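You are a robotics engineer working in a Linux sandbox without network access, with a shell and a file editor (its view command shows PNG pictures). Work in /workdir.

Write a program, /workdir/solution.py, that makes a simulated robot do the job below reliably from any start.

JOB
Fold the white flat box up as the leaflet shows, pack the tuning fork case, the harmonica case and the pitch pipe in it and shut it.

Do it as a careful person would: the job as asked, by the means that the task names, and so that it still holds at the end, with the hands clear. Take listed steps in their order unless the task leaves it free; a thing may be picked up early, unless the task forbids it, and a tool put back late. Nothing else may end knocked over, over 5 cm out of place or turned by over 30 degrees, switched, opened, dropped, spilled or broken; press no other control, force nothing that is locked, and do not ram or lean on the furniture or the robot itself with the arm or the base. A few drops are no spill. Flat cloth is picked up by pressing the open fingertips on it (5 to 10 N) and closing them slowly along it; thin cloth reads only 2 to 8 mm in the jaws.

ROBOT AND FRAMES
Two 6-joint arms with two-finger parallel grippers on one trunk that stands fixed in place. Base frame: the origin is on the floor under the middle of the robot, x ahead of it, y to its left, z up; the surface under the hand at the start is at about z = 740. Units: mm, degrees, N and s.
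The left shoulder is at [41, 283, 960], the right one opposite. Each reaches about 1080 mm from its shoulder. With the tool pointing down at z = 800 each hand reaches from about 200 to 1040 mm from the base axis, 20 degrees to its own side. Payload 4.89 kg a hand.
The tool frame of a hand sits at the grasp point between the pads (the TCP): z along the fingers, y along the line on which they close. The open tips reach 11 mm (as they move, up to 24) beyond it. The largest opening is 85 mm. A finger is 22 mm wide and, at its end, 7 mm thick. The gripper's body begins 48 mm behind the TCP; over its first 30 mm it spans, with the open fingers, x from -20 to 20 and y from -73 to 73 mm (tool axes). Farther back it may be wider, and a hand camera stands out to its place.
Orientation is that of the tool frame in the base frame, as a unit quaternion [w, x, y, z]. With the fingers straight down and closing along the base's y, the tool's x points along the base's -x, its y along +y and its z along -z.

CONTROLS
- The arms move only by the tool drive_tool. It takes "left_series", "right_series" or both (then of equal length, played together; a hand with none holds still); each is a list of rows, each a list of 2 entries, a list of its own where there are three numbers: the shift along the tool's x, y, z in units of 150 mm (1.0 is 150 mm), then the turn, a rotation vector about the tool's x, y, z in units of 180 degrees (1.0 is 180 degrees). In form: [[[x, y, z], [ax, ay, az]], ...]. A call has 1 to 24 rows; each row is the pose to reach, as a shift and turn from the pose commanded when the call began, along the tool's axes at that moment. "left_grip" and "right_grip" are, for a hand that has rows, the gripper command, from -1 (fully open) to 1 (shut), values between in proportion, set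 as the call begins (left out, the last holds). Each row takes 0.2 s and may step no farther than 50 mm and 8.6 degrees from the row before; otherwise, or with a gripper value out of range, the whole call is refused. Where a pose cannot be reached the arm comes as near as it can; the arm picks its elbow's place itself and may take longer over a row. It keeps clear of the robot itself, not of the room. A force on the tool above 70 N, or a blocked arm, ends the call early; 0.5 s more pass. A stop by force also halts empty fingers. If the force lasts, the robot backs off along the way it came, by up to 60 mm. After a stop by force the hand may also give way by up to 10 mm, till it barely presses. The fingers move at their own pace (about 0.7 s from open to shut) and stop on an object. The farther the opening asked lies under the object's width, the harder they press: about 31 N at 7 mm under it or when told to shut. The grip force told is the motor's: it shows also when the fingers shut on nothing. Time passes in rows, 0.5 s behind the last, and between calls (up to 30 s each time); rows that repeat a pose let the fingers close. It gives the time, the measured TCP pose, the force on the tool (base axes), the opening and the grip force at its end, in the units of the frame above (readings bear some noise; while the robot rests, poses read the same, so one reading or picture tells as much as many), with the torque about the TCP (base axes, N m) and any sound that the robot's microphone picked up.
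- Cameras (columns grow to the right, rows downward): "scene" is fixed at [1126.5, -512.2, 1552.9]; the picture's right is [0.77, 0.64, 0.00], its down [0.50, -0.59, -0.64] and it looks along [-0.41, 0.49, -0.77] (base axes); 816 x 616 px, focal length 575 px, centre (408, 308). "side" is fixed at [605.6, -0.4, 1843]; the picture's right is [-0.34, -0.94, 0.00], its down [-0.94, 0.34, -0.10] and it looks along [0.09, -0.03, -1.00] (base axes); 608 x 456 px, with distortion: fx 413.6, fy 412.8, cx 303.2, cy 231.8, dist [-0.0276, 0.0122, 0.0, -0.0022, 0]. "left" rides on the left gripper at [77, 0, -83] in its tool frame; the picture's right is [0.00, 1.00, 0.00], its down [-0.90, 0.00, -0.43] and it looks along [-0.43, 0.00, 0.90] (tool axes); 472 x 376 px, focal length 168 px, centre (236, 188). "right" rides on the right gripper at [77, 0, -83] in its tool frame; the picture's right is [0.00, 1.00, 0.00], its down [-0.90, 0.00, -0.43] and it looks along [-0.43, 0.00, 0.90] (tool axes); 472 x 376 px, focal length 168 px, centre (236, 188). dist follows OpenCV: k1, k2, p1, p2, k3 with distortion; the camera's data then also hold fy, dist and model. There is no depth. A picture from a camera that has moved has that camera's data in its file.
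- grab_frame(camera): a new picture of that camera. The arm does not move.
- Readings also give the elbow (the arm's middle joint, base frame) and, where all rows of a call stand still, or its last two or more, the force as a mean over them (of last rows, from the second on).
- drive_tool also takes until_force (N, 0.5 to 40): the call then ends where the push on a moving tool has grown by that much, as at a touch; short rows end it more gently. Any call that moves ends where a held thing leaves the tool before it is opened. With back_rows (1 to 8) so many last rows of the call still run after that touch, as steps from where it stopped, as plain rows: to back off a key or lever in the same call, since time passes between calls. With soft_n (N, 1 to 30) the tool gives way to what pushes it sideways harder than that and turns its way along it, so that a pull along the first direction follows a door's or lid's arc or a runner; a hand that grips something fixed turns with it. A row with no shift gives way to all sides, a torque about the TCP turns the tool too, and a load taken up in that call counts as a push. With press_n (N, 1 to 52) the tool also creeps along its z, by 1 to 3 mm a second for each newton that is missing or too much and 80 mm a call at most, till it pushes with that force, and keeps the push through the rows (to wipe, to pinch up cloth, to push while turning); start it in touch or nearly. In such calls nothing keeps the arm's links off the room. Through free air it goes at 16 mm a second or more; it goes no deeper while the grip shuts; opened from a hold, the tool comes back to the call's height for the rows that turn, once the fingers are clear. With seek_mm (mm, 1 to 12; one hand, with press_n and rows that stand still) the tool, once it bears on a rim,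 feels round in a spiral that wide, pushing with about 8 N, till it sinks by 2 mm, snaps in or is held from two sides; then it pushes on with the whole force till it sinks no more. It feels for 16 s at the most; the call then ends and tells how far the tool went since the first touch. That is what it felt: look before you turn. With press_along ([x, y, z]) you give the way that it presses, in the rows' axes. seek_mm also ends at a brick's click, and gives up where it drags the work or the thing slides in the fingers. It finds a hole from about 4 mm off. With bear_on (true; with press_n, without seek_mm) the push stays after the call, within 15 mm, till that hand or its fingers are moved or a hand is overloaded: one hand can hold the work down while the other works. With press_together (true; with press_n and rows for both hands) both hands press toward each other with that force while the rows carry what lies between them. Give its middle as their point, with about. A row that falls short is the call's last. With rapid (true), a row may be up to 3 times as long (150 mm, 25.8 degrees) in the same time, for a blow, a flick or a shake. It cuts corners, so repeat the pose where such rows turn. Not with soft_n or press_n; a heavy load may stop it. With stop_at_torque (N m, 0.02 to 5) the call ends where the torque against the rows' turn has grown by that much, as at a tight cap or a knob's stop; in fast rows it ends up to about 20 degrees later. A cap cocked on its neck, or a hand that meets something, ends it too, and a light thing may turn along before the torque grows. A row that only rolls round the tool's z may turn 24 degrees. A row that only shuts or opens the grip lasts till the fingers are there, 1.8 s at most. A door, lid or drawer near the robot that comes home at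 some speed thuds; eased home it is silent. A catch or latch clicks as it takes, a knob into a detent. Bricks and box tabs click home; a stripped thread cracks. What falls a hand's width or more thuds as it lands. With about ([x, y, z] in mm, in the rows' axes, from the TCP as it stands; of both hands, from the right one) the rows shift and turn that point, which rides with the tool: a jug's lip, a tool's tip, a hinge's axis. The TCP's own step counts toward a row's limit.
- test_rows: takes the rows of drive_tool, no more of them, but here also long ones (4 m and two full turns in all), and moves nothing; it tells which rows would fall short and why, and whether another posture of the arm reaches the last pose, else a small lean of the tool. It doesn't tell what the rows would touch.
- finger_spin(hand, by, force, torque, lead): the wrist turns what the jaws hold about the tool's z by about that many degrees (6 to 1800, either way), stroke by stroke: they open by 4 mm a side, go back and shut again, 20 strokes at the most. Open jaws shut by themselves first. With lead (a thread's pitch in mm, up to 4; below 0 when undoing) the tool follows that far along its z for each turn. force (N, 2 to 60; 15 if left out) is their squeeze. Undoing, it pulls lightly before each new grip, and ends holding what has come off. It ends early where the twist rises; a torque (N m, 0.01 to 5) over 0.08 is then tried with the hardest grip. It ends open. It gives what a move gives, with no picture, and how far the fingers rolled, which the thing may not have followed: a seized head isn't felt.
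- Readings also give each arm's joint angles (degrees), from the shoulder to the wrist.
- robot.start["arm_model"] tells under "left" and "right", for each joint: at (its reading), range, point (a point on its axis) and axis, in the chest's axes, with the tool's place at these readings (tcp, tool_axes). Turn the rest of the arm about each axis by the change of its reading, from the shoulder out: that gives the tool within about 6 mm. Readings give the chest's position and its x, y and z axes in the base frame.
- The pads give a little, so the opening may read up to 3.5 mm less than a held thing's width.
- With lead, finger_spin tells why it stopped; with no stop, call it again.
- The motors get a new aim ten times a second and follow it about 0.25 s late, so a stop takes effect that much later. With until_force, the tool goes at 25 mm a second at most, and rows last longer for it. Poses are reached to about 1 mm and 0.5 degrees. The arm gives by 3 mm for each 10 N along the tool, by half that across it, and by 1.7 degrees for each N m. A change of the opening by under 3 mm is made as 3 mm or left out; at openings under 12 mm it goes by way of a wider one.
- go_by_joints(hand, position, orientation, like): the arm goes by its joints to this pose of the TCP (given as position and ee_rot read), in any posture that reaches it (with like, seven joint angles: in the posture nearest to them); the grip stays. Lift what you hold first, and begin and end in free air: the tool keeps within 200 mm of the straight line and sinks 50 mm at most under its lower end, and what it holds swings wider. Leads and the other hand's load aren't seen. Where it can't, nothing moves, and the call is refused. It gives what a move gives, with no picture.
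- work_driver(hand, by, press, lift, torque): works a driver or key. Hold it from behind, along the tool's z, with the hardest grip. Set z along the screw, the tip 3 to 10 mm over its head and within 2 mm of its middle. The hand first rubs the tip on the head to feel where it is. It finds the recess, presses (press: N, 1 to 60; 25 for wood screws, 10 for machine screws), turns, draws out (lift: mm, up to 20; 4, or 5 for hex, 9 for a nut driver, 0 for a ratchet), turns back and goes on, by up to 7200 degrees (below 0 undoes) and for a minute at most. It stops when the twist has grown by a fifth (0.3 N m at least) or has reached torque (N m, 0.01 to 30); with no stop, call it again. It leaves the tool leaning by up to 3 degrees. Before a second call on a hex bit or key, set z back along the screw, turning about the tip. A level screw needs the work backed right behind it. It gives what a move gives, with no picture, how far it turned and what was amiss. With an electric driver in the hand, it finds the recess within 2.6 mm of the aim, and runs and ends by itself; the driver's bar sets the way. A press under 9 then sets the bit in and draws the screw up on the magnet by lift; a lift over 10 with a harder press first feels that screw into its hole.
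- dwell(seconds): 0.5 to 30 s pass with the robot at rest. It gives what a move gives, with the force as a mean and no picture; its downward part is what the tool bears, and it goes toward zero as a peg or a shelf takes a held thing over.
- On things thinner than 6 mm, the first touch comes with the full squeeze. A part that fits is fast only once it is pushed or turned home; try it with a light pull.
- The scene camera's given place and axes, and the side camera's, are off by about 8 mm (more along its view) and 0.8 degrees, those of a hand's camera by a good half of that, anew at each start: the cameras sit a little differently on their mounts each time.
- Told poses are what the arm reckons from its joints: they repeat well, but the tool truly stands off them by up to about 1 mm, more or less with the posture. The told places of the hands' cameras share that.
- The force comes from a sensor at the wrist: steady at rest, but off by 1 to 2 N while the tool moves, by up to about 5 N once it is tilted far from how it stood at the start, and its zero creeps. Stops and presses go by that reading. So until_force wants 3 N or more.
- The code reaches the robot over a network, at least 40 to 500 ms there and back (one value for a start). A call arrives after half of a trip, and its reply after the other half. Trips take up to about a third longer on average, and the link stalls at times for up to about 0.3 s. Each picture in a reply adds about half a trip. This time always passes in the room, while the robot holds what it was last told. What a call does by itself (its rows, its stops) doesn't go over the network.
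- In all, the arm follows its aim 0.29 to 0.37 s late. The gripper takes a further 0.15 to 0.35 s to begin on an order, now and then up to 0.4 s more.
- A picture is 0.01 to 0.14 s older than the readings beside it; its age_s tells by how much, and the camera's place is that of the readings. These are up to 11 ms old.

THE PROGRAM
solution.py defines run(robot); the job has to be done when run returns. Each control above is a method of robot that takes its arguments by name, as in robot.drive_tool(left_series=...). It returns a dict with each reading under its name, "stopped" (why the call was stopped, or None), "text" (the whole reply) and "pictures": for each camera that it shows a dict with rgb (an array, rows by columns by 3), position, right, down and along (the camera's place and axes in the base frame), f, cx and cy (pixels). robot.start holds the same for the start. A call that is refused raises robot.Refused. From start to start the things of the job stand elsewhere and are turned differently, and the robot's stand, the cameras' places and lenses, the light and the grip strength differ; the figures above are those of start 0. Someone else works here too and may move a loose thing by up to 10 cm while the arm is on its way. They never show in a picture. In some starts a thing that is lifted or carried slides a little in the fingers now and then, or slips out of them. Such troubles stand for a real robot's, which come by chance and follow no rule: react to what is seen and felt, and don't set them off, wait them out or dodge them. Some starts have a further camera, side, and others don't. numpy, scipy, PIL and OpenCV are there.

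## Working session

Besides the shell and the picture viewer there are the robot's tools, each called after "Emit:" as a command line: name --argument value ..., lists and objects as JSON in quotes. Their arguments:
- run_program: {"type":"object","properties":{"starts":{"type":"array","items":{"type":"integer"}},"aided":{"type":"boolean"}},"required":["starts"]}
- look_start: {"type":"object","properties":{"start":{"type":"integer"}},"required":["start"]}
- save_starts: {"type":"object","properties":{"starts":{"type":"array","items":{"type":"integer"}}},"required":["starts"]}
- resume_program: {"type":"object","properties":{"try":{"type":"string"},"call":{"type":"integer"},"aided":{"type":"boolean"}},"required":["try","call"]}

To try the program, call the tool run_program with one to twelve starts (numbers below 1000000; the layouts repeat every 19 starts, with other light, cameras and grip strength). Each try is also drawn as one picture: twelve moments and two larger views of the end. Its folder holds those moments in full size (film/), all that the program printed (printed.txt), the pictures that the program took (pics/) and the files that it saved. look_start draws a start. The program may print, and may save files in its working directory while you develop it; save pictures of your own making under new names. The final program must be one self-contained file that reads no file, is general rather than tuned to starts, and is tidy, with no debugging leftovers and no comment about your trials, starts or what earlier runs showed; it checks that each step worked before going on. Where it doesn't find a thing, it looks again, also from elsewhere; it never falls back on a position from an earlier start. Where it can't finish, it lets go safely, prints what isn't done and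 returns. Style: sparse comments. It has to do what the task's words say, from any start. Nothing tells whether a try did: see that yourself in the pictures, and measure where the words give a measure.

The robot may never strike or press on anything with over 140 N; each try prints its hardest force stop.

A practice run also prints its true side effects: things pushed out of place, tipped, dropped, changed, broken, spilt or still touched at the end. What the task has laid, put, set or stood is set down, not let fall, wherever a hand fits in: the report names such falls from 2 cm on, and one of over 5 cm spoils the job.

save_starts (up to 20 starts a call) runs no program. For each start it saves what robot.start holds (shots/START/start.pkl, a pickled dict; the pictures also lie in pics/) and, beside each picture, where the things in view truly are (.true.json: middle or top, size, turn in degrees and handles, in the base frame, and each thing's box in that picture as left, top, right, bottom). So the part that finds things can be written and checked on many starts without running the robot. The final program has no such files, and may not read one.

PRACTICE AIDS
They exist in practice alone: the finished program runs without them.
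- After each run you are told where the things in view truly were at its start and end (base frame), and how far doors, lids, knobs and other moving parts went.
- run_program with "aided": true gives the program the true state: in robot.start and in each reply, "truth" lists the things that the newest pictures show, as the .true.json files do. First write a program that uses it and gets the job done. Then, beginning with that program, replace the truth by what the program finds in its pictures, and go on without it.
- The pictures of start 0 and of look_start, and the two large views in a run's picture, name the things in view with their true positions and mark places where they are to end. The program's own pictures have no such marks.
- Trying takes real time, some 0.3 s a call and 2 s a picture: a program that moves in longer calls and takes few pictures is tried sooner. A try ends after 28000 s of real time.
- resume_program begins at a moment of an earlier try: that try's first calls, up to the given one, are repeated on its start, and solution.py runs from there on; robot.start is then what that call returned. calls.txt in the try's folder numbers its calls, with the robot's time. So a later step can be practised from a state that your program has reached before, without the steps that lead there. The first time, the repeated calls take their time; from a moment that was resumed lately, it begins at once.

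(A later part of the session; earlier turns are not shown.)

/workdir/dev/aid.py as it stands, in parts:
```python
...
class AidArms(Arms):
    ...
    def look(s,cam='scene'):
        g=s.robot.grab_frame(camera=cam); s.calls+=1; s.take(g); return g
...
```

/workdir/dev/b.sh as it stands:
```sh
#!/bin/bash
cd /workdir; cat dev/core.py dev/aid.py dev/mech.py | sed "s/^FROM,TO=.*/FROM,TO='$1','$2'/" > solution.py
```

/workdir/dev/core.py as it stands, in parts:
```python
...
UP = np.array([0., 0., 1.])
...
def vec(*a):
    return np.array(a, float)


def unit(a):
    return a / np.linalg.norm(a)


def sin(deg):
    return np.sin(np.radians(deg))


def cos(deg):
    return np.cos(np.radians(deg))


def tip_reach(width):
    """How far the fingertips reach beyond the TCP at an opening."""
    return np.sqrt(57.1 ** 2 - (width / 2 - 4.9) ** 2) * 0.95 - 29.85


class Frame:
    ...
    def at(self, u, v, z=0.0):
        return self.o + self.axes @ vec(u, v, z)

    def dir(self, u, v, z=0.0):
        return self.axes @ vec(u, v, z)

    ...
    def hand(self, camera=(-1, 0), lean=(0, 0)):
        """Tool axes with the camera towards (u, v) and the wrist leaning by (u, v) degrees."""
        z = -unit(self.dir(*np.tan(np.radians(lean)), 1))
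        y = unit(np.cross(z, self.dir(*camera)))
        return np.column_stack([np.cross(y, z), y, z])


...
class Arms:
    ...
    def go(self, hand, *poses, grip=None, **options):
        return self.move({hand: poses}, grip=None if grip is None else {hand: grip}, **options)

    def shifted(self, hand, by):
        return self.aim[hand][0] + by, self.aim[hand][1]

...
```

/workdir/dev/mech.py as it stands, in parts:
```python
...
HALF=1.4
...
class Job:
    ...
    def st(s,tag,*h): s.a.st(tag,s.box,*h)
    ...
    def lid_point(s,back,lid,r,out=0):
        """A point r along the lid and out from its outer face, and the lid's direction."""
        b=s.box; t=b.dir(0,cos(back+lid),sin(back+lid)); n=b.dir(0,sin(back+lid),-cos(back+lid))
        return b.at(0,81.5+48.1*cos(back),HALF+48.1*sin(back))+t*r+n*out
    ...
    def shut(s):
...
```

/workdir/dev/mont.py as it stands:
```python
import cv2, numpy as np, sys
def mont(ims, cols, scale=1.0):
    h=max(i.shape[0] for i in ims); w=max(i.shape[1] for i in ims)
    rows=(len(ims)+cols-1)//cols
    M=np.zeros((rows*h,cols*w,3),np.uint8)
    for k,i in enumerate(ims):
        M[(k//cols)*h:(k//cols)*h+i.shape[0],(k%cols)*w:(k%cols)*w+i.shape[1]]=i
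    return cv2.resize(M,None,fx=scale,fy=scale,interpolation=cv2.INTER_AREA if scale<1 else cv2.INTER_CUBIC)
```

```bash
cd /workdir; cat dev/aid.py; cat dev/mech.py
```

```text
DEBUG=()
class AidArms(Arms):
    def __init__(s,robot):
        s.show=(); s.T={}; s.fresh=set(); Arms.__init__(s,robot); s.take(robot.start); s.base=0
    def take(s,r):
        s.fresh=set()
        for t in r.get('truth') or []:
            n=t['name'].replace('white flat box ',''); s.T[n]=t; s.fresh.add(n)
    def note(s):
        s.take(s.last)
        odd=[l for l in s.last['text'].split('\n') if not l.startswith(('left_','right_','time','chest','stops so far','left joints allow','right joints allow')) and 'as much as was asked' not in l]
        if DEBUG: print('   #%d'%s.calls,[(h[0],s.aim[h][0].round(1).tolist(),s.pose(h)[0].tolist(),s.force(h).tolist(),s.width(h)) for h in DEBUG],s.unsure,s.last['stopped'])
        if odd: print('  ! #%d'%s.calls,[l[:130] for l in odd])
    def look(s,cam='scene'):
        g=s.robot.grab_frame(camera=cam); s.calls+=1; s.take(g); return g
    def angle(s,name):
        for cam in ('left','right','scene','side'):
            if name in s.fresh: break
            s.look(cam)
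        if name not in s.fresh: print('  stale',name)
        return s.T[name]['now'] if name in s.T else 0
    def ang(s): return ' '.join('%s%s%.0f'%(''.join(w[0] for w in n.split()) if ' ' in n else n,'=' if n in s.fresh else '~',t['now']) for n,t in sorted(s.T.items()) if 'now' in t and abs(t['now'])>.5 and (n in s.show or not s.show))
    def true_frame(s):
        b=s.T['white flat box']; c=vec(*b['centre'][:2]); a=b['yaw']
        loc={'lid flap':282.6,'lid':129.6,'inner wall':-136.5,'wall top':-129.7,'front wall':-81.5,'back wall':81.5}
        flat=lambda n: n in s.fresh and abs(s.T[n]['pivot'][2]-741.4)<1.5
        pts=[(0,c)]+[(v,vec(*s.T[n]['pivot'][:2])) for n,v in loc.items() if flat(n)]
        if np.ptp([v for v,_ in pts])>200:
            k,c=np.polyfit([v for v,_ in pts],np.array([p for _,p in pts]),1); a=np.degrees(np.arctan2(-k[0],k[1]))
        side=1 if abs(a)<90 else -1
        return Frame(c,a if side==1 else (a+360)%360-180,side)
    def st(s,tag,box,*hands):
        f=s.true_frame()
        print('%-9s #%d t%.0f'%(tag,s.calls,s.last['time']),*['%s%s F%s'%(h[0],box.local(s.pose(h)[0]),s.force(h)@box.axes) for h in hands],'|',s.ang(),'d%s %.1f'%(box.local(f.o)[:2],f.heading-box.heading))
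DRY=False
HALF=1.4
class Failed(Exception): pass
ITEMS={'tuning fork case':(30,20,(-14,52),0),'harmonica case':(34,24,(-31,-26),0),'pitch pipe':(54,18,(54,2),-25)}
class Job:
    def __init__(s,robot):
        s.a=AidArms(robot); s.a.unsure=set(HANDS)
        for c in ('scene','left','right','side'):
            if 'white flat box' not in s.a.T: s.a.look(c)
        s.box=s.a.true_frame()
        s.F,s.L=('right','left') if s.box.side==1 else ('left','right')
    def relocate(s):
        if not DRY: s.box=s.a.true_frame()
    def st(s,tag,*h): s.a.st(tag,s.box,*h)
    def way(s,hand,pose,z=85):
        p,R=s.a.aim[hand]; top=TABLE+z+24
        return [(vec(*p[:2],max(p[2],top)),R),(vec(*pose[0][:2],max(pose[0][2],top)),pose[1]),pose]
    def drag(s,goal):
        a,b=s.a,s.box
        def poses(f,z): return {s.F:tip_pose(f.at(0,-40,z),f.hand(lean=(-8,-12))),s.L:tip_pose(f.at(20,230,z),f.hand(lean=(-8,12)))}
        a.move({h:s.way(h,p)[1:] for h,p in poses(b,6).items()},grip={s.F:0,s.L:0})
        a.move({h:[a.aim[h]]*6 for h in HANDS},press_n=12)
        z={h:a.aim[h][0][2]-p[0][2] for h,p in poses(b,0).items()}
        fs=[Frame(b.o+(goal.o-b.o)*t,b.heading+(goal.heading-b.heading)*t,b.side) for t in np.linspace(0,1,7)[1:]]
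        a.move({h:[poses(f,z[h])[h] for f in fs] for h in HANDS},step=8,press_n=12); s.box=goal; s.st('dragged',s.F,s.L)
        a.move({h:[a.shifted(h,UP*30)] for h in HANDS},step=15); s.relocate()
    def rise(s,z=85): s.a.move({h:s.way(h,s.a.aim[h],z)[:1] for h in HANDS})
    def station(s,poses,grip,z=85):
        s.rise(z); ways={}
        for h,p in poses.items():
            w=s.way(h,p,z); back=s.box.dir(0,-1 if h==s.F else 1)*45
            ways[h]=[(w[0][0]+back,w[0][1]),(w[1][0]+back,w[1][1]),w[1],w[2]]
        s.a.move(ways,grip=grip)
    def press(s,hand,force):
        s.a.go(hand,*[s.a.aim[hand]]*6,press_n=force,along=-UP,bear_on=True)
    def holding(s,hand,u,v,lean=22): return tip_pose(s.box.at(u,v,8),s.box.hand(lean=(0,-lean if hand==s.F else lean)))
    def fold(s,hand,name,hinge,d,L,hpose,N=18,top=178,curl=1.,below=9,back=True):
        a,b=s.a,s.box; holder=s.L if hand==s.F else s.F
        R=b.hand((-1,0) if abs(d@b.dir(1,0))>.5 else (0,-1 if hand==s.F else 1))
        start=lambda z: tip_pose(hinge-d*(L+6)+UP*z,R,0,d)
        s.station({holder:hpose,hand:start(4)},{holder:0,hand:0}); s.press(holder,40)
        for k in range(3):
            a.go(hand,a.shifted(hand,-UP*7),step=2,until_force=4)
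            low=a.aim[hand][0][2]; sink=1.5+max(0,-d[0])*N*.15
            a.go(hand,*[a.shifted(hand,-UP*sink)]*6,press_n=N,along=d)
            off=(a.pose(hand)[0]-start(0)[0])@d-6
            p0=a.aim[hand][0]; p0=vec(*p0[:2],low); r=L*curl
            a.go(hand,*[(p0+d*r*(1-cos(al))+UP*r*sin(al),R) for al in np.linspace(0,45,10)[1:]],press_n=N,along=d)
            if DRY or a.force(hand)@d<-2.5: break
            a.go(hand,a.shifted(hand,UP*8),start(L*.75+10),start(4),step=25); N+=3
        else: raise Failed('lift')
        if not DRY: hinge=hinge+d*off
        def P(al):
            if al<=90: q=-d*(L*cos(al)+HALF*sin(al))+UP*(HALF+L*sin(al)-HALF*cos(al)-below)
            else: r=L-below; q=-d*(r*cos(al)+HALF*sin(al))+UP*(HALF+r*sin(al)-HALF*cos(al))
            return tip_pose(hinge+q,R,0,d)
        a.go(hand,*[P(al) for al in np.linspace(56,top,13 if top>150 else 5)],step=20)
        if back: a.go(hand,*[P(al) for al in np.linspace(top,65 if top>150 else 45,6)[1:]]); a.angle(name); s.st('rest%d %.1f'%(k,off),hand)
    def name(s,sg,part): return ('right ' if sg*s.box.side>0 else 'left ')+part
    def sides(s):
        for sg in (-1,1):
            b=s.box
            s.fold(s.F,s.name(sg,'side'),b.at(sg*96.5,-25),b.dir(-sg,0),48.2,s.holding(s.L,-sg*45,30,25)); s.relocate()
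    def ears(s):
        a=s.a; W=50
        for end,hand,other in ((-1,s.F,s.L),(1,s.L,s.F)):
            for sg in (-1,1):
                b=s.box; R=b.hand((0,end)); hinge=b.at(sg*96.5,end*78.3,22)
                def P(al):
                    t=b.dir(-sg*sin(al),end*cos(al)); n=b.dir(sg*cos(al),end*sin(al))
                    return tip_pose(hinge+t*38+n*(HALF+4.5*abs(cos(al))+11*abs(sin(al)))+b.dir(sg,0)*(W/2+3.5),R,W)
                if sg<0: s.station({other:s.holding(other,0,-end*30),hand:P(-65)},{other:0,hand:W}); s.press(other,20)
                else: a.go(hand,*s.way(hand,P(-65),60),grip=W)
                name=s.name(sg,'front ear' if end<0 else 'back ear')
                sweep=[P(al) for al in np.linspace(-50,118,12)]
                if end<0:
                    a.go(hand,*sweep,P(118))
                    a.go(hand,P(95),P(70),(P(70)[0]+UP*42,R),step=20)
                else:
                    a.go(hand,*sweep,tip_pose(hinge+b.dir(-sg*2,-end*35),R,W))
                    a.go(hand,a.aim[hand],grip=0); s.st('w%.1f'%a.width(hand),hand)
                    a.go(hand,a.aim[hand],grip=24)
                    a.go(hand,a.shifted(hand,UP*42),step=15)
            s.relocate()
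    def front(s):
        a,b,F=s.a,s.box,s.F; d=b.dir(0,1)
        s.fold(F,'front wall',b.at(0,-81.5),d,102.1,s.holding(s.L,0,62,38),N=14,top=102,curl=.8,below=13)
    def bend(s):
        a,b,F=s.a,s.box,s.F
        def H(fw,wt,iw,out=0):
            e=lambda al: b.dir(0,-cos(al),sin(al)); phi=fw+wt+iw
            return b.at(0,-81.5,HALF)+48.2*e(fw)+6.8*e(fw+wt)+(27+24.2+out)*e(phi),b.hand(lean=(0,phi-90))
        a.go(F,a.shifted(F,b.dir(0,-25,35)),H(42,15,3,45),grip=44)
        a.go(F,H(42,15,3),step=15); a.go(F,a.aim[F],grip=0); s.st('w%.1f'%a.width(F),F)
        a.go(F,H(40,35,25),H(32,53,45),step=10); s.st('bend',F)
        a.go(F,H(38,30,22),step=10); s.st('back',F)
        a.go(F,a.aim[F],grip=30); a.go(F,H(38,30,22,45)); a.angle('inner wall'); s.st('rest',F)
    def C(s,v,z,lean=0,u=0):
        """The closed fingertip's outer corner at (v, z)."""
        R=s.box.hand((0,-1),(0,lean)); return s.box.at(u,v,z)-R@vec(11,0,tip_reach(0)),R
    def roll(s):
        a,F,C=s.a,s.F,s.C
        a.go(F,C(-190,110),C(-180,73),grip=0)
        for way in ([(-140,73),(-107,77),(-84,69),(-72,57)],[(-68,50),(-59,50),(-50,49)],[(-49,41)],[(-51,31,3)]):
            a.go(F,*[C(*q) for q in way],step=6); s.st('%d %d'%way[-1][:2],F)
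            if a.force(F)[2]>30: raise Failed('jam')
    def tuck(s):
        a,F,C=s.a,s.F,s.C
        a.go(F,C(-52,18,6),C(-54,5,6),step=6); s.press(s.L,52)
        a.go(F,C(-62,4.5,6),C(-68,4.5,6),C(-74,5,6),C(-80,5.5,6),step=3); s.st('tuck',F)
        a.go(F,C(-66,8,6),C(-62,62),step=15)
    def seat(s):
        a,F,C=s.a,s.F,s.C
        a.go(F,C(-84,62),C(-84,56)); a.go(F,C(-84,42),step=2,until_force=18); s.st('seat',F)
        a.go(F,C(-84,85)); a.angle('inner wall'); a.angle('wall top'); s.st('free',F); s.relocate()
        if not DRY and a.angle('inner wall')<70: raise Failed('roll')
    def wings(s):
        for sg in (-1,1):
            b=s.box
            s.fold(s.L,s.name(sg,'lid wing'),b.at(sg*92,225),b.dir(-sg,0),40,s.holding(s.F,-sg*40,170,20)); s.relocate()
        b=s.box
        s.fold(s.L,'lid flap',b.at(0,282.6),b.dir(0,-1),39.4,s.holding(s.F,0,150,20)); s.relocate()
    def park(s,hand): return vec(600,330 if hand=='left' else -330,960),Frame((0,0),0,1).hand()
    def pack(s):
        a=s.a; s.rise(); a.move({h:[s.park(h)] for h in HANDS})
        for name,(w,h,spot,turn) in ITEMS.items():
            a.look('scene'); s.relocate(); b=s.box
            if name not in a.fresh: a.look('side')
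            hand='left' if a.T[name]['centre'][1]>0 else 'right'
            def pick(z):
                t=a.T[name]; f=Frame(t['centre'],0 if name=='pitch pipe' else (t['yaw']+90)%180-90,1); return tip_pose(f.at(0,0,z),f.hand(),w)
            for k in range(3):
                a.go(hand,*s.way(hand,pick(70),70)[:2],grip=w+26); was=pick(70)[0]; a.look(hand)
                if np.linalg.norm(pick(70)[0]-was)>3: continue
                a.go(hand,pick(5),step=20)
                a.go(hand,a.aim[hand],grip=w-8); s.st('got%.1f'%a.width(hand),hand)
                if DRY or a.width(hand)>w-4: break
            put=lambda z: tip_pose(b.at(*spot,7.8+z),b.hand((-cos(turn),-sin(turn))),w)
            a.go(hand,*s.way(hand,put(4),72),step=30)
            a.go(hand,put(-3),step=2,until_force=4)
            a.go(hand,a.aim[hand],grip=w+7)
            a.go(hand,a.shifted(hand,UP*80),s.park(hand),step=30)
        a.look('scene'); print({n:s.box.local(a.T[n]['centre']) for n in ITEMS})
    def lid_point(s,back,lid,r,out=0):
        """A point r along the lid and out from its outer face, and the lid's direction."""
        b=s.box; t=b.dir(0,cos(back+lid),sin(back+lid)); n=b.dir(0,sin(back+lid),-cos(back+lid))
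        return b.at(0,81.5+48.1*cos(back),HALF+48.1*sin(back))+t*r+n*out
    def raise_lid(s):
        a,F,L=s.a,s.F,s.L; s.relocate(); b=s.box
        def H(al,w=3):
            R=b.hand(lean=(0,10-al*.5)); return s.lid_point(al,0,153+min(2.5,al/4))-R[:,2]*(tip_reach(w)+14),R
        wall=tip_pose(b.at(0,-78.1,18),b.hand(),10)
        s.station({F:wall,L:H(0)},{F:30,L:34})
        a.move({h:[a.aim[h]] for h in HANDS},grip={F:0,L:0}); s.st('w%.1f %.1f'%(a.width(F),a.width(L)),F,L)
        a.go(L,*[H(al) for al in np.linspace(0,62,12)[1:]]); a.look('scene'); s.st('lid up',F,L)
        a.go(L,*[H(al) for al in (52,42,32)])
        a.go(L,a.aim[L],grip=30); a.go(L,a.shifted(L,-a.aim[L][1][:,2]*45)); a.angle('back wall'); s.st('rest',L)
        def P(back,lid,r,lean):
            R=b.hand(lean=(0,lean)); n=unit(s.lid_point(back,lid,r,1)-s.lid_point(back,lid,r))
            corners=np.array([[0,y,tip_reach(0)] for y in (-7,7)])@R.T
            return s.lid_point(back,lid,r,HALF)-corners[np.argmin(corners@n)],R
        R=b.hand(lean=(0,48)); T=lambda v,z: (b.at(0,v,z)-R[:,2]*24.2,R)
        a.go(L,T(320,170),T(310,55),grip=0)
        way=[T(81.5+180*cos(al),180*sin(al)) for al in range(18,86,8)]
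        a.go(L,*way,step=20); a.look('scene'); s.st('80',F,L)
        a.go(L,*[P(90,be,132,30) for be in (0,9,18)],step=20); a.look('scene'); s.st('18',F,L)
        s.P=P
        a.go(F,a.aim[F],grip=26)
        Rf=b.hand(lean=(0,-60))
        s.Q=lambda v,z: (b.at(0,v,z)-(np.array([[0,y,24.2] for y in (-7,7)])@Rf.T)[np.argmax(np.array([[0,y,24.2] for y in (-7,7)])@Rf.T@b.dir(0,1))],Rf)
        a.go(F,a.shifted(F,UP*45),a.shifted(F,UP*45+b.dir(0,-70)))
        a.go(F,s.Q(-110,60),s.Q(-95,38),s.Q(-85,38),grip=0)
    def shut(s):
        a,F,L=s.a,s.F,s.L; P,Q=s.P,s.Q
        a.go(L,*[P(90,be,132-(be-18)*.32,30) for be in range(23,74,5)],step=15); a.look('scene'); s.st('73',F,L)
        a.go(F,Q(-100,38),Q(-100,68)); a.look(F)
        a.go(F,Q(-80,68),Q(-66,68),step=5); a.look(F); s.st('pushed',F,L); a.look('scene')
        a.move({L:[P(90,be,114.5,30) for be in (76,79)],F:[Q(-67,67),Q(-68,66)]},step=3); a.look(F); s.st('79',F,L)
        a.go(F,Q(-120,75)); a.look(F); s.st('in',F,L); a.look('scene')
        a.go(L,*[P(90,be,114.5,30) for be in (83,86,88)],step=4); s.st('88',L)
        a.go(L,P(90,93,114.5,30),step=2,until_force=20); s.st('home',L); a.look('scene')
        a.go(L,a.shifted(L,UP*60),step=8); a.look('scene'); a.look(F); s.st('free',L)

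STAGES='drag sides ears front bend roll tuck seat wings pack raise_lid shut'.split()
FROM,TO='drag','shut'
def run(robot):
    j=Job(robot)
    try:
        for n in STAGES[STAGES.index(FROM):STAGES.index(TO)+1]:
            print('==',n,j.a.calls)
            j.a.show=('front wall','wall top','inner wall','left side','right side','left front ear','right front ear') if n in('front','bend','roll','tuck','seat') else ('lid','back wall','lid flap','left lid wing','right lid wing','left back ear','right back ear') if n in ('wings','pack','raise_lid','shut') else ()
            if n=='drag':
                edge,y={626:(455,-95),747:(552,-50),755:(505,-40),651:(505,50),616:(447,70),789:(500,40)}[int(j.a.T['white flat box']['centre'][0])]
                j.drag(Frame((edge+115,y),0,j.box.side))
            else: getattr(j,n)()
    except Failed as e:
        print('FAIL',e); j.a.look()
```

```bash
cd /workdir; ls runs/023_start2 runs/023_start2/film runs/023_start2/pics; cat runs/023_start2/printed.txt | cut -c1-260; cat dev/mock.py; cat dev/v.py; cat dev/rect.py
```

```text
runs/023_start2:
calls.txt
film
film.png
pics
printed.txt
solution.py

runs/023_start2/film:
00_0s.png
01_25s.png
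02_53s.png
03_88s.png
04_116s.png
05_149s.png
06_187s.png
07_236s.png
08_281s.png
09_338s.png
10_365s.png
11_378s.png

runs/023_start2/pics:
000_left.json
000_left.png
000_right.json
000_right.png
000_scene.json
000_scene.png
000_side.json
000_side.png
128_scene.json
128_scene.png
130_left.json
130_left.png
144_scene.json
144_scene.png
146_right.json
146_right.png
155_scene.json
155_scene.png
157_right.json
157_right.png
165_scene.json
165_scene.png
170_scene.json
170_scene.png
174_left.json
174_left.png
175_right.json
175_right.png
176_scene.json
176_scene.png
177_side.json
177_side.png
180_scene.json
180_scene.png
182_scene.json
182_scene.png
187_scene.json
187_scene.png
189_left.json
189_left.png
191_left.json
191_left.png
192_scene.json
192_scene.png
194_left.json
194_left.png
196_left.json
196_left.png
197_scene.json
197_scene.png
200_scene.json
200_scene.png
202_scene.json
202_scene.png
203_left.json
203_left.png
== drag 0
dragged   #3 t8 l[ -1.  -45.1  27.5] F[ 6.1 -1.3 14. ] r[ 20.3 235.   27.7] F[ 5.1  1.4 15.8] |  d[ 9.8 -0.4] -0.5
== sides 4
rest0 4.5 #12 t28 l[-123.6  -25.8   56.8] F[0.  0.4 0.2] | rbe=-38 rfe=-38 rs=83 d[ 4.4 -0.5] -0.3
rest0 2.1 #20 t48 l[121.4 -25.7  51.3] F[-0.6  0.3  0.5] | lbe=-37 lfe=-37 ls=83 rbe=-38 rfe=-38 rs=83 d[-1.8 -0.2] 0.4
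== ears 20
w9.6      #33 t82 r[-93.9  43.4  42.9] F[2.5 0.1 0.4] | lbe=-37 lfe=59 ls=82 rbe=172 rfe=59 rs=89 d[-0.1 -0. ] -0.1
w9.6      #38 t94 r[94.5 42.6 43. ] F[-2.9  0.2  2.1] | lbe=172 lfe=59 ls=89 rbe=92 rfe=59 rs=79 d[ 0.8 -0. ] 0.2
== front 40
rest1 1.4 #52 t126 l[   0.5 -164.    83.7] F[-0.3 -0.1  0.6] | fw=36 iw=1 lfe=60 ls=68 rfe=60 rs=68 wt=20 d[1.4 0.3] 0.2
== bend 52
w3.2      #55 t133 l[   0.1 -147.1   83.3] F[-0.2 -0.6  0.7] | fw=40 iw=1 lfe=64 ls=68 rfe=64 rs=68 wt=20 d[ 1.8 -0. ] -0.0
bend      #56 t136 l[  0.7 -88.3  74. ] F[0.6 2.2 2.6] | fw=32 iw=15 lfe=68 ls=69 rfe=68 rs=70 wt=81 d[ 2.1 -0. ] -0.1
back      #57 t138 l[   0.2 -121.5   88.3] F[ 2.4 -0.1  0.3] | fw=35 iw=3 lfe=60 ls=69 rfe=60 rs=69 wt=51 d[ 2.3 -0. ] 0.0
rest      #59 t140 l[   0.7 -122.3  133.3] F[ 0.1 -0.2 -0.5] | fw=36 iw=1 lfe=60 ls=69 rfe=60 rs=69 wt=40 d[ 2. -0.] 0.5
== roll 59
-72 57    #61 t149 l[  0.5 -60.5  83.4] F[-0.6  0.3  8. ] | fw=84 iw=9 lfe=109 ls=81 rfe=108 rs=81 wt=75 d[ 2.4 -0.4] 0.2
-50 49    #62 t151 l[  0.8 -39.5  74.4] F[-0.9 -2.9  5.5] | fw=91 iw=11 lfe=98 ls=88 rfe=98 rs=88 wt=82 d[ 2.4 -0.4] 0.2
-49 41    #63 t152 l[  0.6 -37.6  66.5] F[-0.  -1.4  4.9] | fw=90 iw=11 lfe=90 ls=90 rfe=90 rs=90 wt=95 d[ 2.4 -0.4] 0.2
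-51 31    #64 t154 l[  1.2 -38.   56.8] F[-1.2  0.5  6.4] | fw=90 iw=25 lfe=90 ls=90 rfe=90 rs=90 wt=98 d[ 2.4 -0.4] 0.2
== tuck 64
tuck      #67 t161 l[ -0.2 -61.4  28.9] F[-0.3 13.8 -0.5] | fw=90 iw=109 lfe=90 ls=90 rfe=90 rs=90 wt=70 d[ 2.  -1.8] 0.5
== seat 68
  ! #70 ['heard: click, click']
seat      #70 t167 l[  0.8 -72.7  75.3] F[0.6 0.7 2.2] | fw=89 iw=91 lfe=90 ls=90 rfe=90 rs=90 wt=88 d[ 2.4 -1.8] 0.2
free      #71 t168 l[ -1.1 -72.9 108.9] F[-0.4 -0.1 -0.4] | fw=89 iw=91 lfe=90 ls=90 rfe=90 rs=90 wt=88 d[ 2.4 -1.8] 0.2
== wings 71
rest0 2.5 #79 t189 r[-118.9  224.6   51.6] F[-0.1  1.  -0.1] | lbe=92 rbe=92 rlw=90 d[1.2 2.2] 0.4
rest0 2.8 #87 t210 r[117.5 225.1  49.7] F[-0.6 -0.   0.4] | lbe=92 llw=90 rbe=92 rlw=90 d[-1.2 -0.6] -0.4
rest0 -0.0 #95 t231 r[ -1.  311.1  51.6] F[-0.8 -0.1  0.1] | lbe=92 llw=90 lf=90 rbe=92 rlw=90 d[-0.2 -0. ] 0.2
== pack 95
got30.1   #102 t244 l[ 129.8 -273.6   29.2] F[ 0.6 -0.2  1.5] | lbe~92 llw=90 lf=90 rbe~92 rlw=90 d[0. 0.] 0.0
  ! #103 ['stopped in row 5 (left hand): the held thing left the tool; the commanded pose is now the measured one']
got33.9   #116 t289 r[327.2 403.3  27.8] F[-0.7  0.5 -0.3] | lbe=92 llw=90 lf=90 rbe~92 rlw~90 d[ 0.1 -0. ] -0.0
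got54.1   #126 t311 r[ 69.  373.9  25.3] F[-0.5  0.5  0.4] | lbe=92 llw=90 lf=90 rbe=92 rlw=90 d[0. 0.] 0.0
{'tuning fork case': array([ 124.1, -381.5,   10. ]), 'harmonica case': array([-30. , -25.6,  15. ]), 'pitch pipe': array([55.2,  2.4, 12. ])}
== raise_lid 131
w9.6 2.9  #134 t329 l[  0.  -78.9  42.2] F[-0.3 -0.3  0. ] r[ -0.4 288.7  38.5] F[0.2 1.3 0.7] | lbe~92 llw=90 lf=80 rbe~92 rlw=90 d[ 0.  -0.4] 0.0
lid up    #136 t332 l[ -0.5 -78.5  42.3] F[-0.5 -0.2 -0.5] r[ -0.1 164.3 217.8] F[-0.   0.9 -2.4] | lbe~92 llw=90 lid=11 lf=47 rbe~92 rlw=90 d[-0.   0.4] 0.1
  stale back wall
rest      #143 t337 r[ -0.  246.1 192.4] F[-0.2  0.4 -0.3] | lbe=92 llw=90 lid=-1 lf=71 rbe=92 rlw~90 d[-0.   0.4] 0.1
80        #146 t347 l[ -0.5 -78.4  42.3] F[-1.4 -0.2 -0.4] r[  0.4 124.1 193.9] F[0.5 0.5 0.3] | bw=15 lbe=92 llw=90 lid=-1 lf~71 rbe=92 rlw~90 d[-0.   0.4] 0.1
18        #148 t350 l[ -0.5 -78.4  42.2] F[-0.1 -0.3 -0.5] r[  0.6  60.2 193. ] F[0.2 0.6 0.6] | bw=15 lbe=92 llw=90 lid=-1 lf~71 rbe=92 rlw~90 d[-0.   0.4] 0.1
== shut 151
73        #153 t360 l[   0.1 -110.1   44.2] F[0.8 0.4 1.5] r[ -0.3 -21.7 108.5] F[-0.1  0.5  0.1] | bw=15 lbe=92 llw=90 lid=-1 lf~71 rbe=92 rlw~90 d[-0.   0.4] 0.1
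pushed    #157 t364 l[ -0.8 -90.1  74.1] F[0.9 0.2 1.4] r[ -0.3 -20.8 108.9] F[-0.   0.9  0.2] | bw=15 lbe=92 llw=90 lid=-1 lf~71 rbe=92 rlw=90 d[-0.   0.4] 0.1
79        #160 t367 l[  0.6 -91.5  72.3] F[0.9 0.4 1.4] r[  0.1 -24.1  97.6] F[-0.1  0.6  0.2] | bw=15 lbe=92 llw=90 lid=-1 lf~71 rbe=92 rlw=90 d[-0.   0.4] 0.1
in        #162 t369 l[   0.1 -145.1   80.7] F[1.  1.  0.9] r[  0.  -24.   97.6] F[-0.3  0.1  0. ] | bw=15 lbe=92 llw=90 lid=-1 lf~71 rbe=92 rlw=90 d[-0.   0.4] 0.1
88        #164 t372 r[ -0.5 -27.   79.3] F[-0.   0.8  0.7] | bw=15 lbe=92 llw=90 lid=-1 lf~71 rbe=92 rlw=90 d[-0.   0.4] 0.1
home      #165 t374 r[  0.5 -26.2  69.2] F[0.2 0.5 0.9] | bw=15 lbe=92 llw=90 lid=-1 lf~71 rbe=92 rlw=90 d[-0.   0.4] 0.1
free      #169 t377 r[  0.4 -26.6 129.2] F[-0.1  0.5 -0.1] | bw=15 lbe=92 llw=90 lid=-1 lf~71 rbe=92 rlw=90 d[-0.   0.4] 0.1
import sys,json,glob,pickle,importlib.util; sys.path.insert(0,'/workdir/dev')
from kin import *
class Mock:
    class Refused(Exception): pass
    def __init__(s,start,verbose=False):
        s.start=pickle.load(open(f'/workdir/shots/{start}/start.pkl','rb')); T={}
        for f in glob.glob(f'/workdir/shots/{start}/pics/*.true.json'):
            for t in json.load(open(f))['things']: T[t['name']]=t
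        s.truth=s.start['truth']=list(T.values()); s.arm={h:Arm(h) for h in ('left','right')}; s.cmd={}; s.w={}; s.t=0; s.n=0; s.v=verbose; s.warn=[]
        for h,a in s.arm.items():
            s.cmd[h]=(np.array(s.start[h+'_position']),np.diag([-1.,1,-1])); a.q,_=a.ik(*s.cmd[h]); s.w[h]=85
    def reply(s,stopped=None):
        r={'stopped':stopped,'text':'time: 0','time':s.t,'truth':s.truth,'pictures':{}}
        for h,(p,R) in s.cmd.items():
            q=Ro.from_matrix(R).as_quat(); r.update({h+'_position':p.tolist(),h+'_ee_rot':[q[3],*q[:3]],h+'_ft_force':[0,0,0],h+'_torque':[0,0,0],h+'_width':s.w[h],h+'_gripper_force':0,h+'_joint angles':np.insert(np.degrees(s.arm[h].q),2,0).tolist()})
        return r
    def grab_frame(s,camera):
        s.n+=1; return {'truth':s.truth,'pictures':s.start['pictures']}
    def dwell(s,seconds): s.t+=seconds; s.n+=1; return s.reply()
    def drive_tool(s,**k):
        s.n+=1; c0=dict(s.cmd); hs=[h for h in s.arm if h+'_series' in k]; n=len(k[hs[0]+'_series']); assert 1<=n<=24 and all(len(k[h+'_series'])==n for h in hs)
        for h in hs:
            if h+'_grip' in k: s.w[h]=(1-k[h+'_grip'])*42.5
        worst=(1e9,); err=0; el=999; low=1e9; j6=0
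        for i in range(n):
            for h in hs:
                d,rv=k[h+'_series'][i]; p=c0[h][0]+c0[h][1]@np.array(d)*150; R=c0[h][1]@Ro.from_rotvec(np.array(rv)*np.pi).as_matrix()
                assert np.linalg.norm(p-s.cmd[h][0])<=50.01 and np.degrees(Ro.from_matrix(R@s.cmd[h][1].T).magnitude())<=8.61
                s.cmd[h]=(p,R); a=s.arm[h]; a.q,e=a.ik(p,R); err=max(err,e); el=min(el,np.degrees(a.q[2])); j6=max(j6,abs(np.degrees(a.q[5])))
            S=[a.spheres(a.q,s.w[h]) for h,a in s.arm.items()]; g,ij=gap(*S)
            if g<worst[0]: worst=(g,i,[int(x) if x<NH else 'arm%d'%(x-NH) for x in ij])
            low=min(low,min((x[NH:,2]-x[NH:,3]).min() for x in S))
        s.t+=n*.2+.8
        if s.v or err>.5 or worst[0]<15 or el<20 or low<800 or j6>165:
            import traceback
            st=[f.name+':%d'%f.lineno for f in traceback.extract_stack() if f.filename.endswith('solution.py') and f.name not in('move','go','run')]
            print('   MOCK #%d'%s.n,'/'.join(st[-3:]),hs,'err %.1f elbow %.0f j6 %.0f low %.0f gap %.0f'%(err,el,j6,low,worst[0]),worst[1:])
        return s.reply()
if __name__=='__main__':
    sp=importlib.util.spec_from_file_location('sol','/workdir/solution.py'); m=importlib.util.module_from_spec(sp); sp.loader.exec_module(m); m.DRY=True; m.print=lambda *a,**k:None
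    for st in sys.argv[1:]:
        r=Mock(int(st)); print('start',st); m.run(r); print(' time %.0f calls %d'%(r.t,r.n))
import sys,glob,os,json; sys.path.insert(0,'/workdir/dev')
from mont import *
# usage: v.py run cam x0 y0 x1 y1 scale cols [from to]
run=sorted(glob.glob('/workdir/runs/*'))[-1] if sys.argv[1]=='-' else glob.glob('/workdir/runs/%03d_*'%int(sys.argv[1]))[0]
cam=sys.argv[2]; x0,y0,x1,y1=map(int,sys.argv[3:7]); sc=float(sys.argv[7]); cols=int(sys.argv[8])
fs=sorted(glob.glob(run+'/pics/*_%s.png'%cam))
if len(sys.argv)>9: fs=fs[int(sys.argv[9]):(int(sys.argv[10]) if len(sys.argv)>10 else None)]
ims=[]
for f in fs:
    i=cv2.imread(f)[y0:y1,x0:x1]; i=cv2.resize(i,None,fx=sc,fy=sc,interpolation=cv2.INTER_CUBIC if sc>=1 else cv2.INTER_AREA)
    cv2.putText(i,os.path.basename(f)[:-4],(3,14),0,0.5,(0,255,255),1); ims.append(i)
cv2.imwrite('/workdir/dev/m1.png',mont(ims,cols))
print(run,len(fs))
import numpy as np,cv2,pickle,json,sys
sys.path.insert(0,'/workdir/dev')
from mont import mont
def project(cam,P):
    d=P-np.array(cam['position']); z=d@np.array(cam['along']); x=d@np.array(cam['right'])/z; y=d@np.array(cam['down'])/z
    if 'dist' in cam:
        k1,k2,p1,p2,k3=cam['dist']; r2=x*x+y*y; k=1+r2*(k1+r2*(k2+r2*k3))
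        x,y=x*k+2*p1*x*y+p2*(r2+2*x*x),y*k+p1*(r2+2*y*y)+2*p2*x*y
    return np.stack([np.where(z>1,cam['f']*x+cam['cx']-.5,-99),cam.get('fy',cam['f'])*y+cam['cy']-.5],-1)
def warp(cam,P):
    q=project(cam,P).astype(np.float32); return cv2.remap(cam['rgb'],q[...,0],q[...,1],cv2.INTER_CUBIC)
if __name__=='__main__':
    ims=[]
    for s in range(19):
        d=pickle.load(open(f'shots/{s}/start.pkl','rb'))
        X,Y=np.meshgrid(np.arange(1300,380,-3.),np.arange(750,-750,-3.),indexing='ij')
        im=warp(d['pictures']['side'],np.stack([X,Y,X*0+740],-1))[...,::-1].copy()
        for x in range(400,1300,100):
            r=int((1300-x)/3); cv2.line(im,(0,r),(25,r),(0,255,255)); cv2.line(im,(245,r),(255,r),(0,0,255)); cv2.putText(im,str(x),(26,r+4),0,.35,(0,255,255))
        cv2.putText(im,str(s),(440,30),0,1,(0,255,255),2); ims.append(im)
    cv2.imwrite('dev/m1.png',mont(ims,4))
    poses=json.load(open('dev/poses.json')); acc=[]
    for s in range(19):
        d=pickle.load(open(f'shots/{s}/start.pkl','rb')); c,a=poses[str(s)]
        U,Vv=np.meshgrid(np.arange(-160,160,1/3),np.arange(-200,340,1/3),indexing='ij')
        P=np.stack([c[0]+U*np.cos(a)-Vv*np.sin(a),c[1]+U*np.sin(a)+Vv*np.cos(a),U*0+743],-1)
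        if s in (1,3,4,6,7,8,11,15,16,0): acc.append(cv2.cvtColor(warp(d['pictures']['scene'],P),cv2.COLOR_RGB2GRAY).astype(np.float32))
    ref=acc[2]; out=[]
    for a in acc:
        W=np.eye(3,dtype=np.float32)
        sm=lambda i,s: cv2.GaussianBlur(i,(0,0),s)
        try:
            for sg in (12,3): _,W=cv2.findTransformECC(sm(ref,sg),sm(a,sg),W,cv2.MOTION_HOMOGRAPHY,(3,40,1e-5),None,1)
            out.append((cv2.warpPerspective(a,W,a.shape[::-1],flags=cv2.WARP_INVERSE_MAP|cv2.INTER_CUBIC),W))
        except Exception as e: print('skip')
    m=np.mean([o for o,_ in out],0); W=np.mean([w for _,w in out],0)
    m=cv2.warpPerspective(m,W,m.shape[::-1],flags=cv2.INTER_CUBIC); np.save('dev/blank.npy',m)
    im=cv2.cvtColor(np.clip((m-80)*1.9,0,255).astype(np.uint8),cv2.COLOR_GRAY2BGR)
    for v in range(-200,340,20): cv2.line(im,((v+200)*3,0),((v+200)*3,960),(255,120,0),1) if v%100==0 else cv2.line(im,((v+200)*3,0),((v+200)*3,15),(255,120,0),1); cv2.putText(im,str(v),((v+200)*3-10,28),0,.4,(0,255,255))
    for u in range(-160,160,20): cv2.line(im,(0,(u+160)*3),(1620 if u%100==0 else 15,(u+160)*3),(255,120,0),1); cv2.putText(im,str(u),(16,(u+160)*3+4),0,.4,(0,255,255))
    cv2.imwrite('dev/m2.png',im)
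```

View /workdir/start0/pics/000_scene.png

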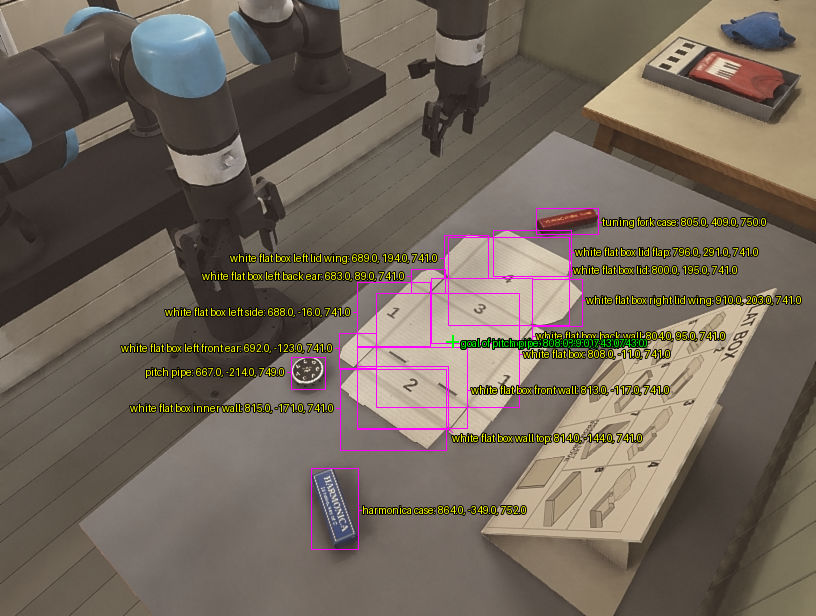

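```bash
cd /workdir; tail -75 runs/023_start2/calls.txt | cut -c1-150 | head -40; python3 - <<'E'
import cv2,numpy as np
fs=['170_scene','176_scene','180_scene','203_left']
ims=[cv2.resize(cv2.imread('runs/023_start2/pics/%s.png'%f),(816,616)) for f in fs]
cv2.imwrite('dev/m1.png',np.vstack([np.hstack(ims[:2]),np.hstack(ims[2:])]))
E
```

```text
95 231.4 s drive_tool
96 232.9 s drive_tool
97 236.0 s drive_tool
98 236.3 s grab_frame
99 239.2 s drive_tool
100 239.5 s grab_frame
101 241.4 s drive_tool
102 244.1 s drive_tool
103 245.8 s drive_tool
104 251.6 s drive_tool
105 257.3 s drive_tool
106 263.0 s drive_tool
107 268.7 s drive_tool
108 274.4 s drive_tool
109 276.0 s drive_tool
110 277.5 s drive_tool
111 280.9 s drive_tool
112 281.2 s grab_frame
113 284.7 s drive_tool
114 285.0 s grab_frame
115 287.1 s drive_tool
116 289.4 s drive_tool
117 295.1 s drive_tool
118 296.2 s drive_tool
119 298.0 s drive_tool
120 299.5 s drive_tool
121 303.4 s drive_tool
122 303.8 s grab_frame
123 306.5 s drive_tool
124 306.8 s grab_frame
125 308.7 s drive_tool
126 311.0 s drive_tool
127 315.8 s drive_tool
128 317.7 s drive_tool
129 319.3 s drive_tool
130 323.0 s drive_tool
131 323.3 s grab_frame
132 324.6 s drive_tool
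133 327.7 s drive_tool
134 329.4 s drive_tool
```

View /workdir/dev/m1.png

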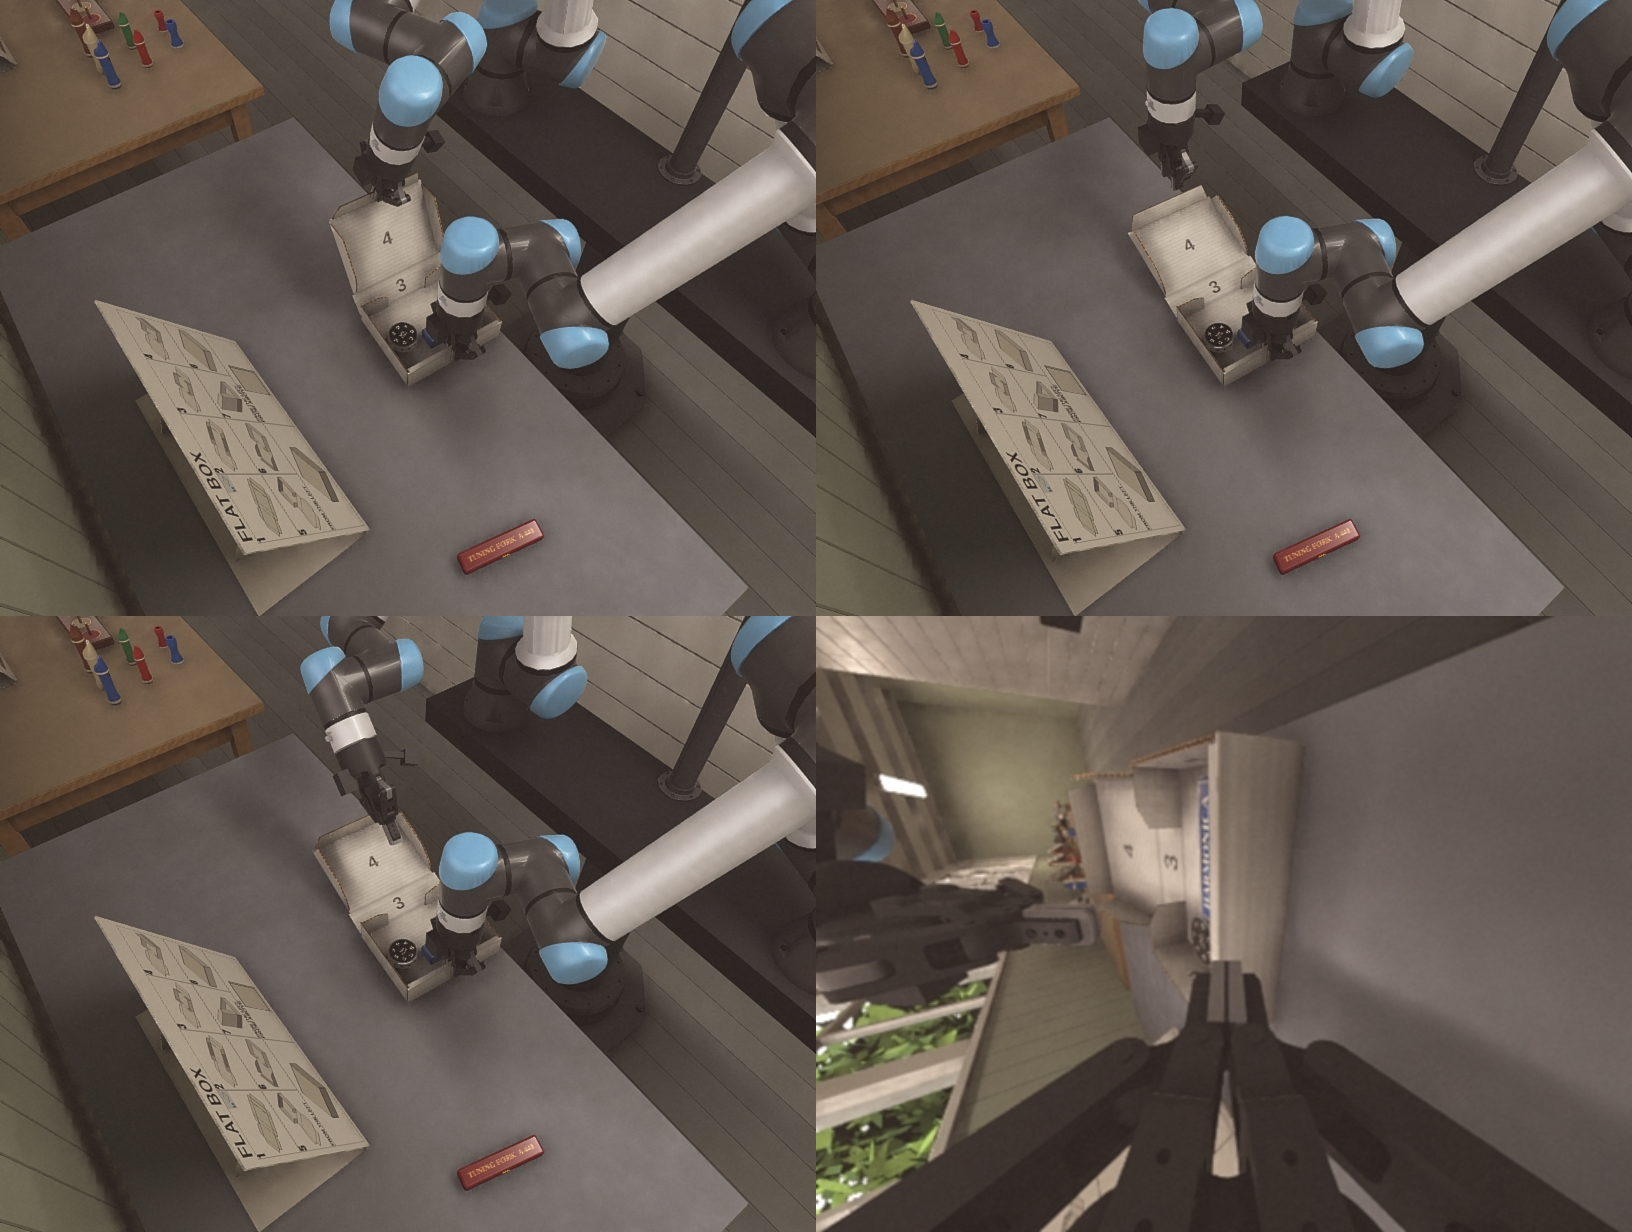

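```bash
cd /workdir; python3 - <<'E'
s=open('dev/mech.py').read()
a=s.index("        def P(back,lid,r,lean):"); b=s.index("    def shut(s):")
new='''    def turn_lid(s):
        a,F,L,b=s.a,s.F,s.L,s.box
        def K(p,lean): R=b.hand((0,1),(0,lean)); return p-R@vec(-11,0,tip_reach(0)),R
        def P(back,lid,r,lean):
            R=b.hand((0,1),(0,lean)); n=unit(s.lid_point(back,lid,r,1)-s.lid_point(back,lid,r))
            corners=np.array([[x,0,tip_reach(0)] for x in (-11,11)])@R.T
            return s.lid_point(back,lid,r,HALF)-corners[np.argmin(corners@n)],R
        a.go(L,K(b.at(0,320,150),20),K(b.at(0,310,19),36),grip=0)
        a.go(L,*[K(b.at(0,81.5+180*cos(al),180*sin(al)),36) for al in range(6,87,8)],step=20); a.look('scene'); s.st('80',F,L)
        a.go(L,*[P(90,be,132,30) for be in (0,9,18)],step=20); a.look('scene'); s.st('18',F,L)
        s.P=P
        a.go(F,a.aim[F],grip=26)
        Rf=b.hand(lean=(0,-60))
        s.Q=lambda v,z: (b.at(0,v,z)-(np.array([[0,y,24.2] for y in (-7,7)])@Rf.T)[np.argmax(np.array([[0,y,24.2] for y in (-7,7)])@Rf.T@b.dir(0,1))],Rf)
        a.go(F,a.shifted(F,UP*45),a.shifted(F,UP*45+b.dir(0,-70)))
        a.go(F,s.Q(-110,60),s.Q(-95,38),s.Q(-85,38),grip=0)
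'''
s=s[:a]+new+s[b:]
s=s.replace("pack raise_lid shut'","pack raise_lid turn_lid shut'").replace("'raise_lid','shut')","'raise_lid','turn_lid','shut')")
open('dev/mech.py','w').write(s)
E
dev/b.sh drag shut; python3 dev/mock.py 2 15 11 | tail -40; grep -n "" runs/023_start2/calls.txt | sed -n '135,146p'
```

```text
start 2
 time 295 calls 164
start 15
 time 289 calls 159
start 11
 time 289 calls 159
135:135 332.5 s drive_tool
136:136 332.9 s grab_frame
137:137 334.5 s drive_tool
138:138 336.1 s drive_tool
139:139 337.2 s drive_tool
140:140 337.5 s grab_frame
141:141 338.0 s grab_frame
142:142 338.5 s grab_frame
143:143 339.0 s grab_frame
144:144 342.1 s drive_tool
145:145 346.8 s drive_tool
146:146 347.1 s grab_frame
```

```bash
cd /workdir; dev/b.sh turn_lid shut
```

```text
(no output)
```

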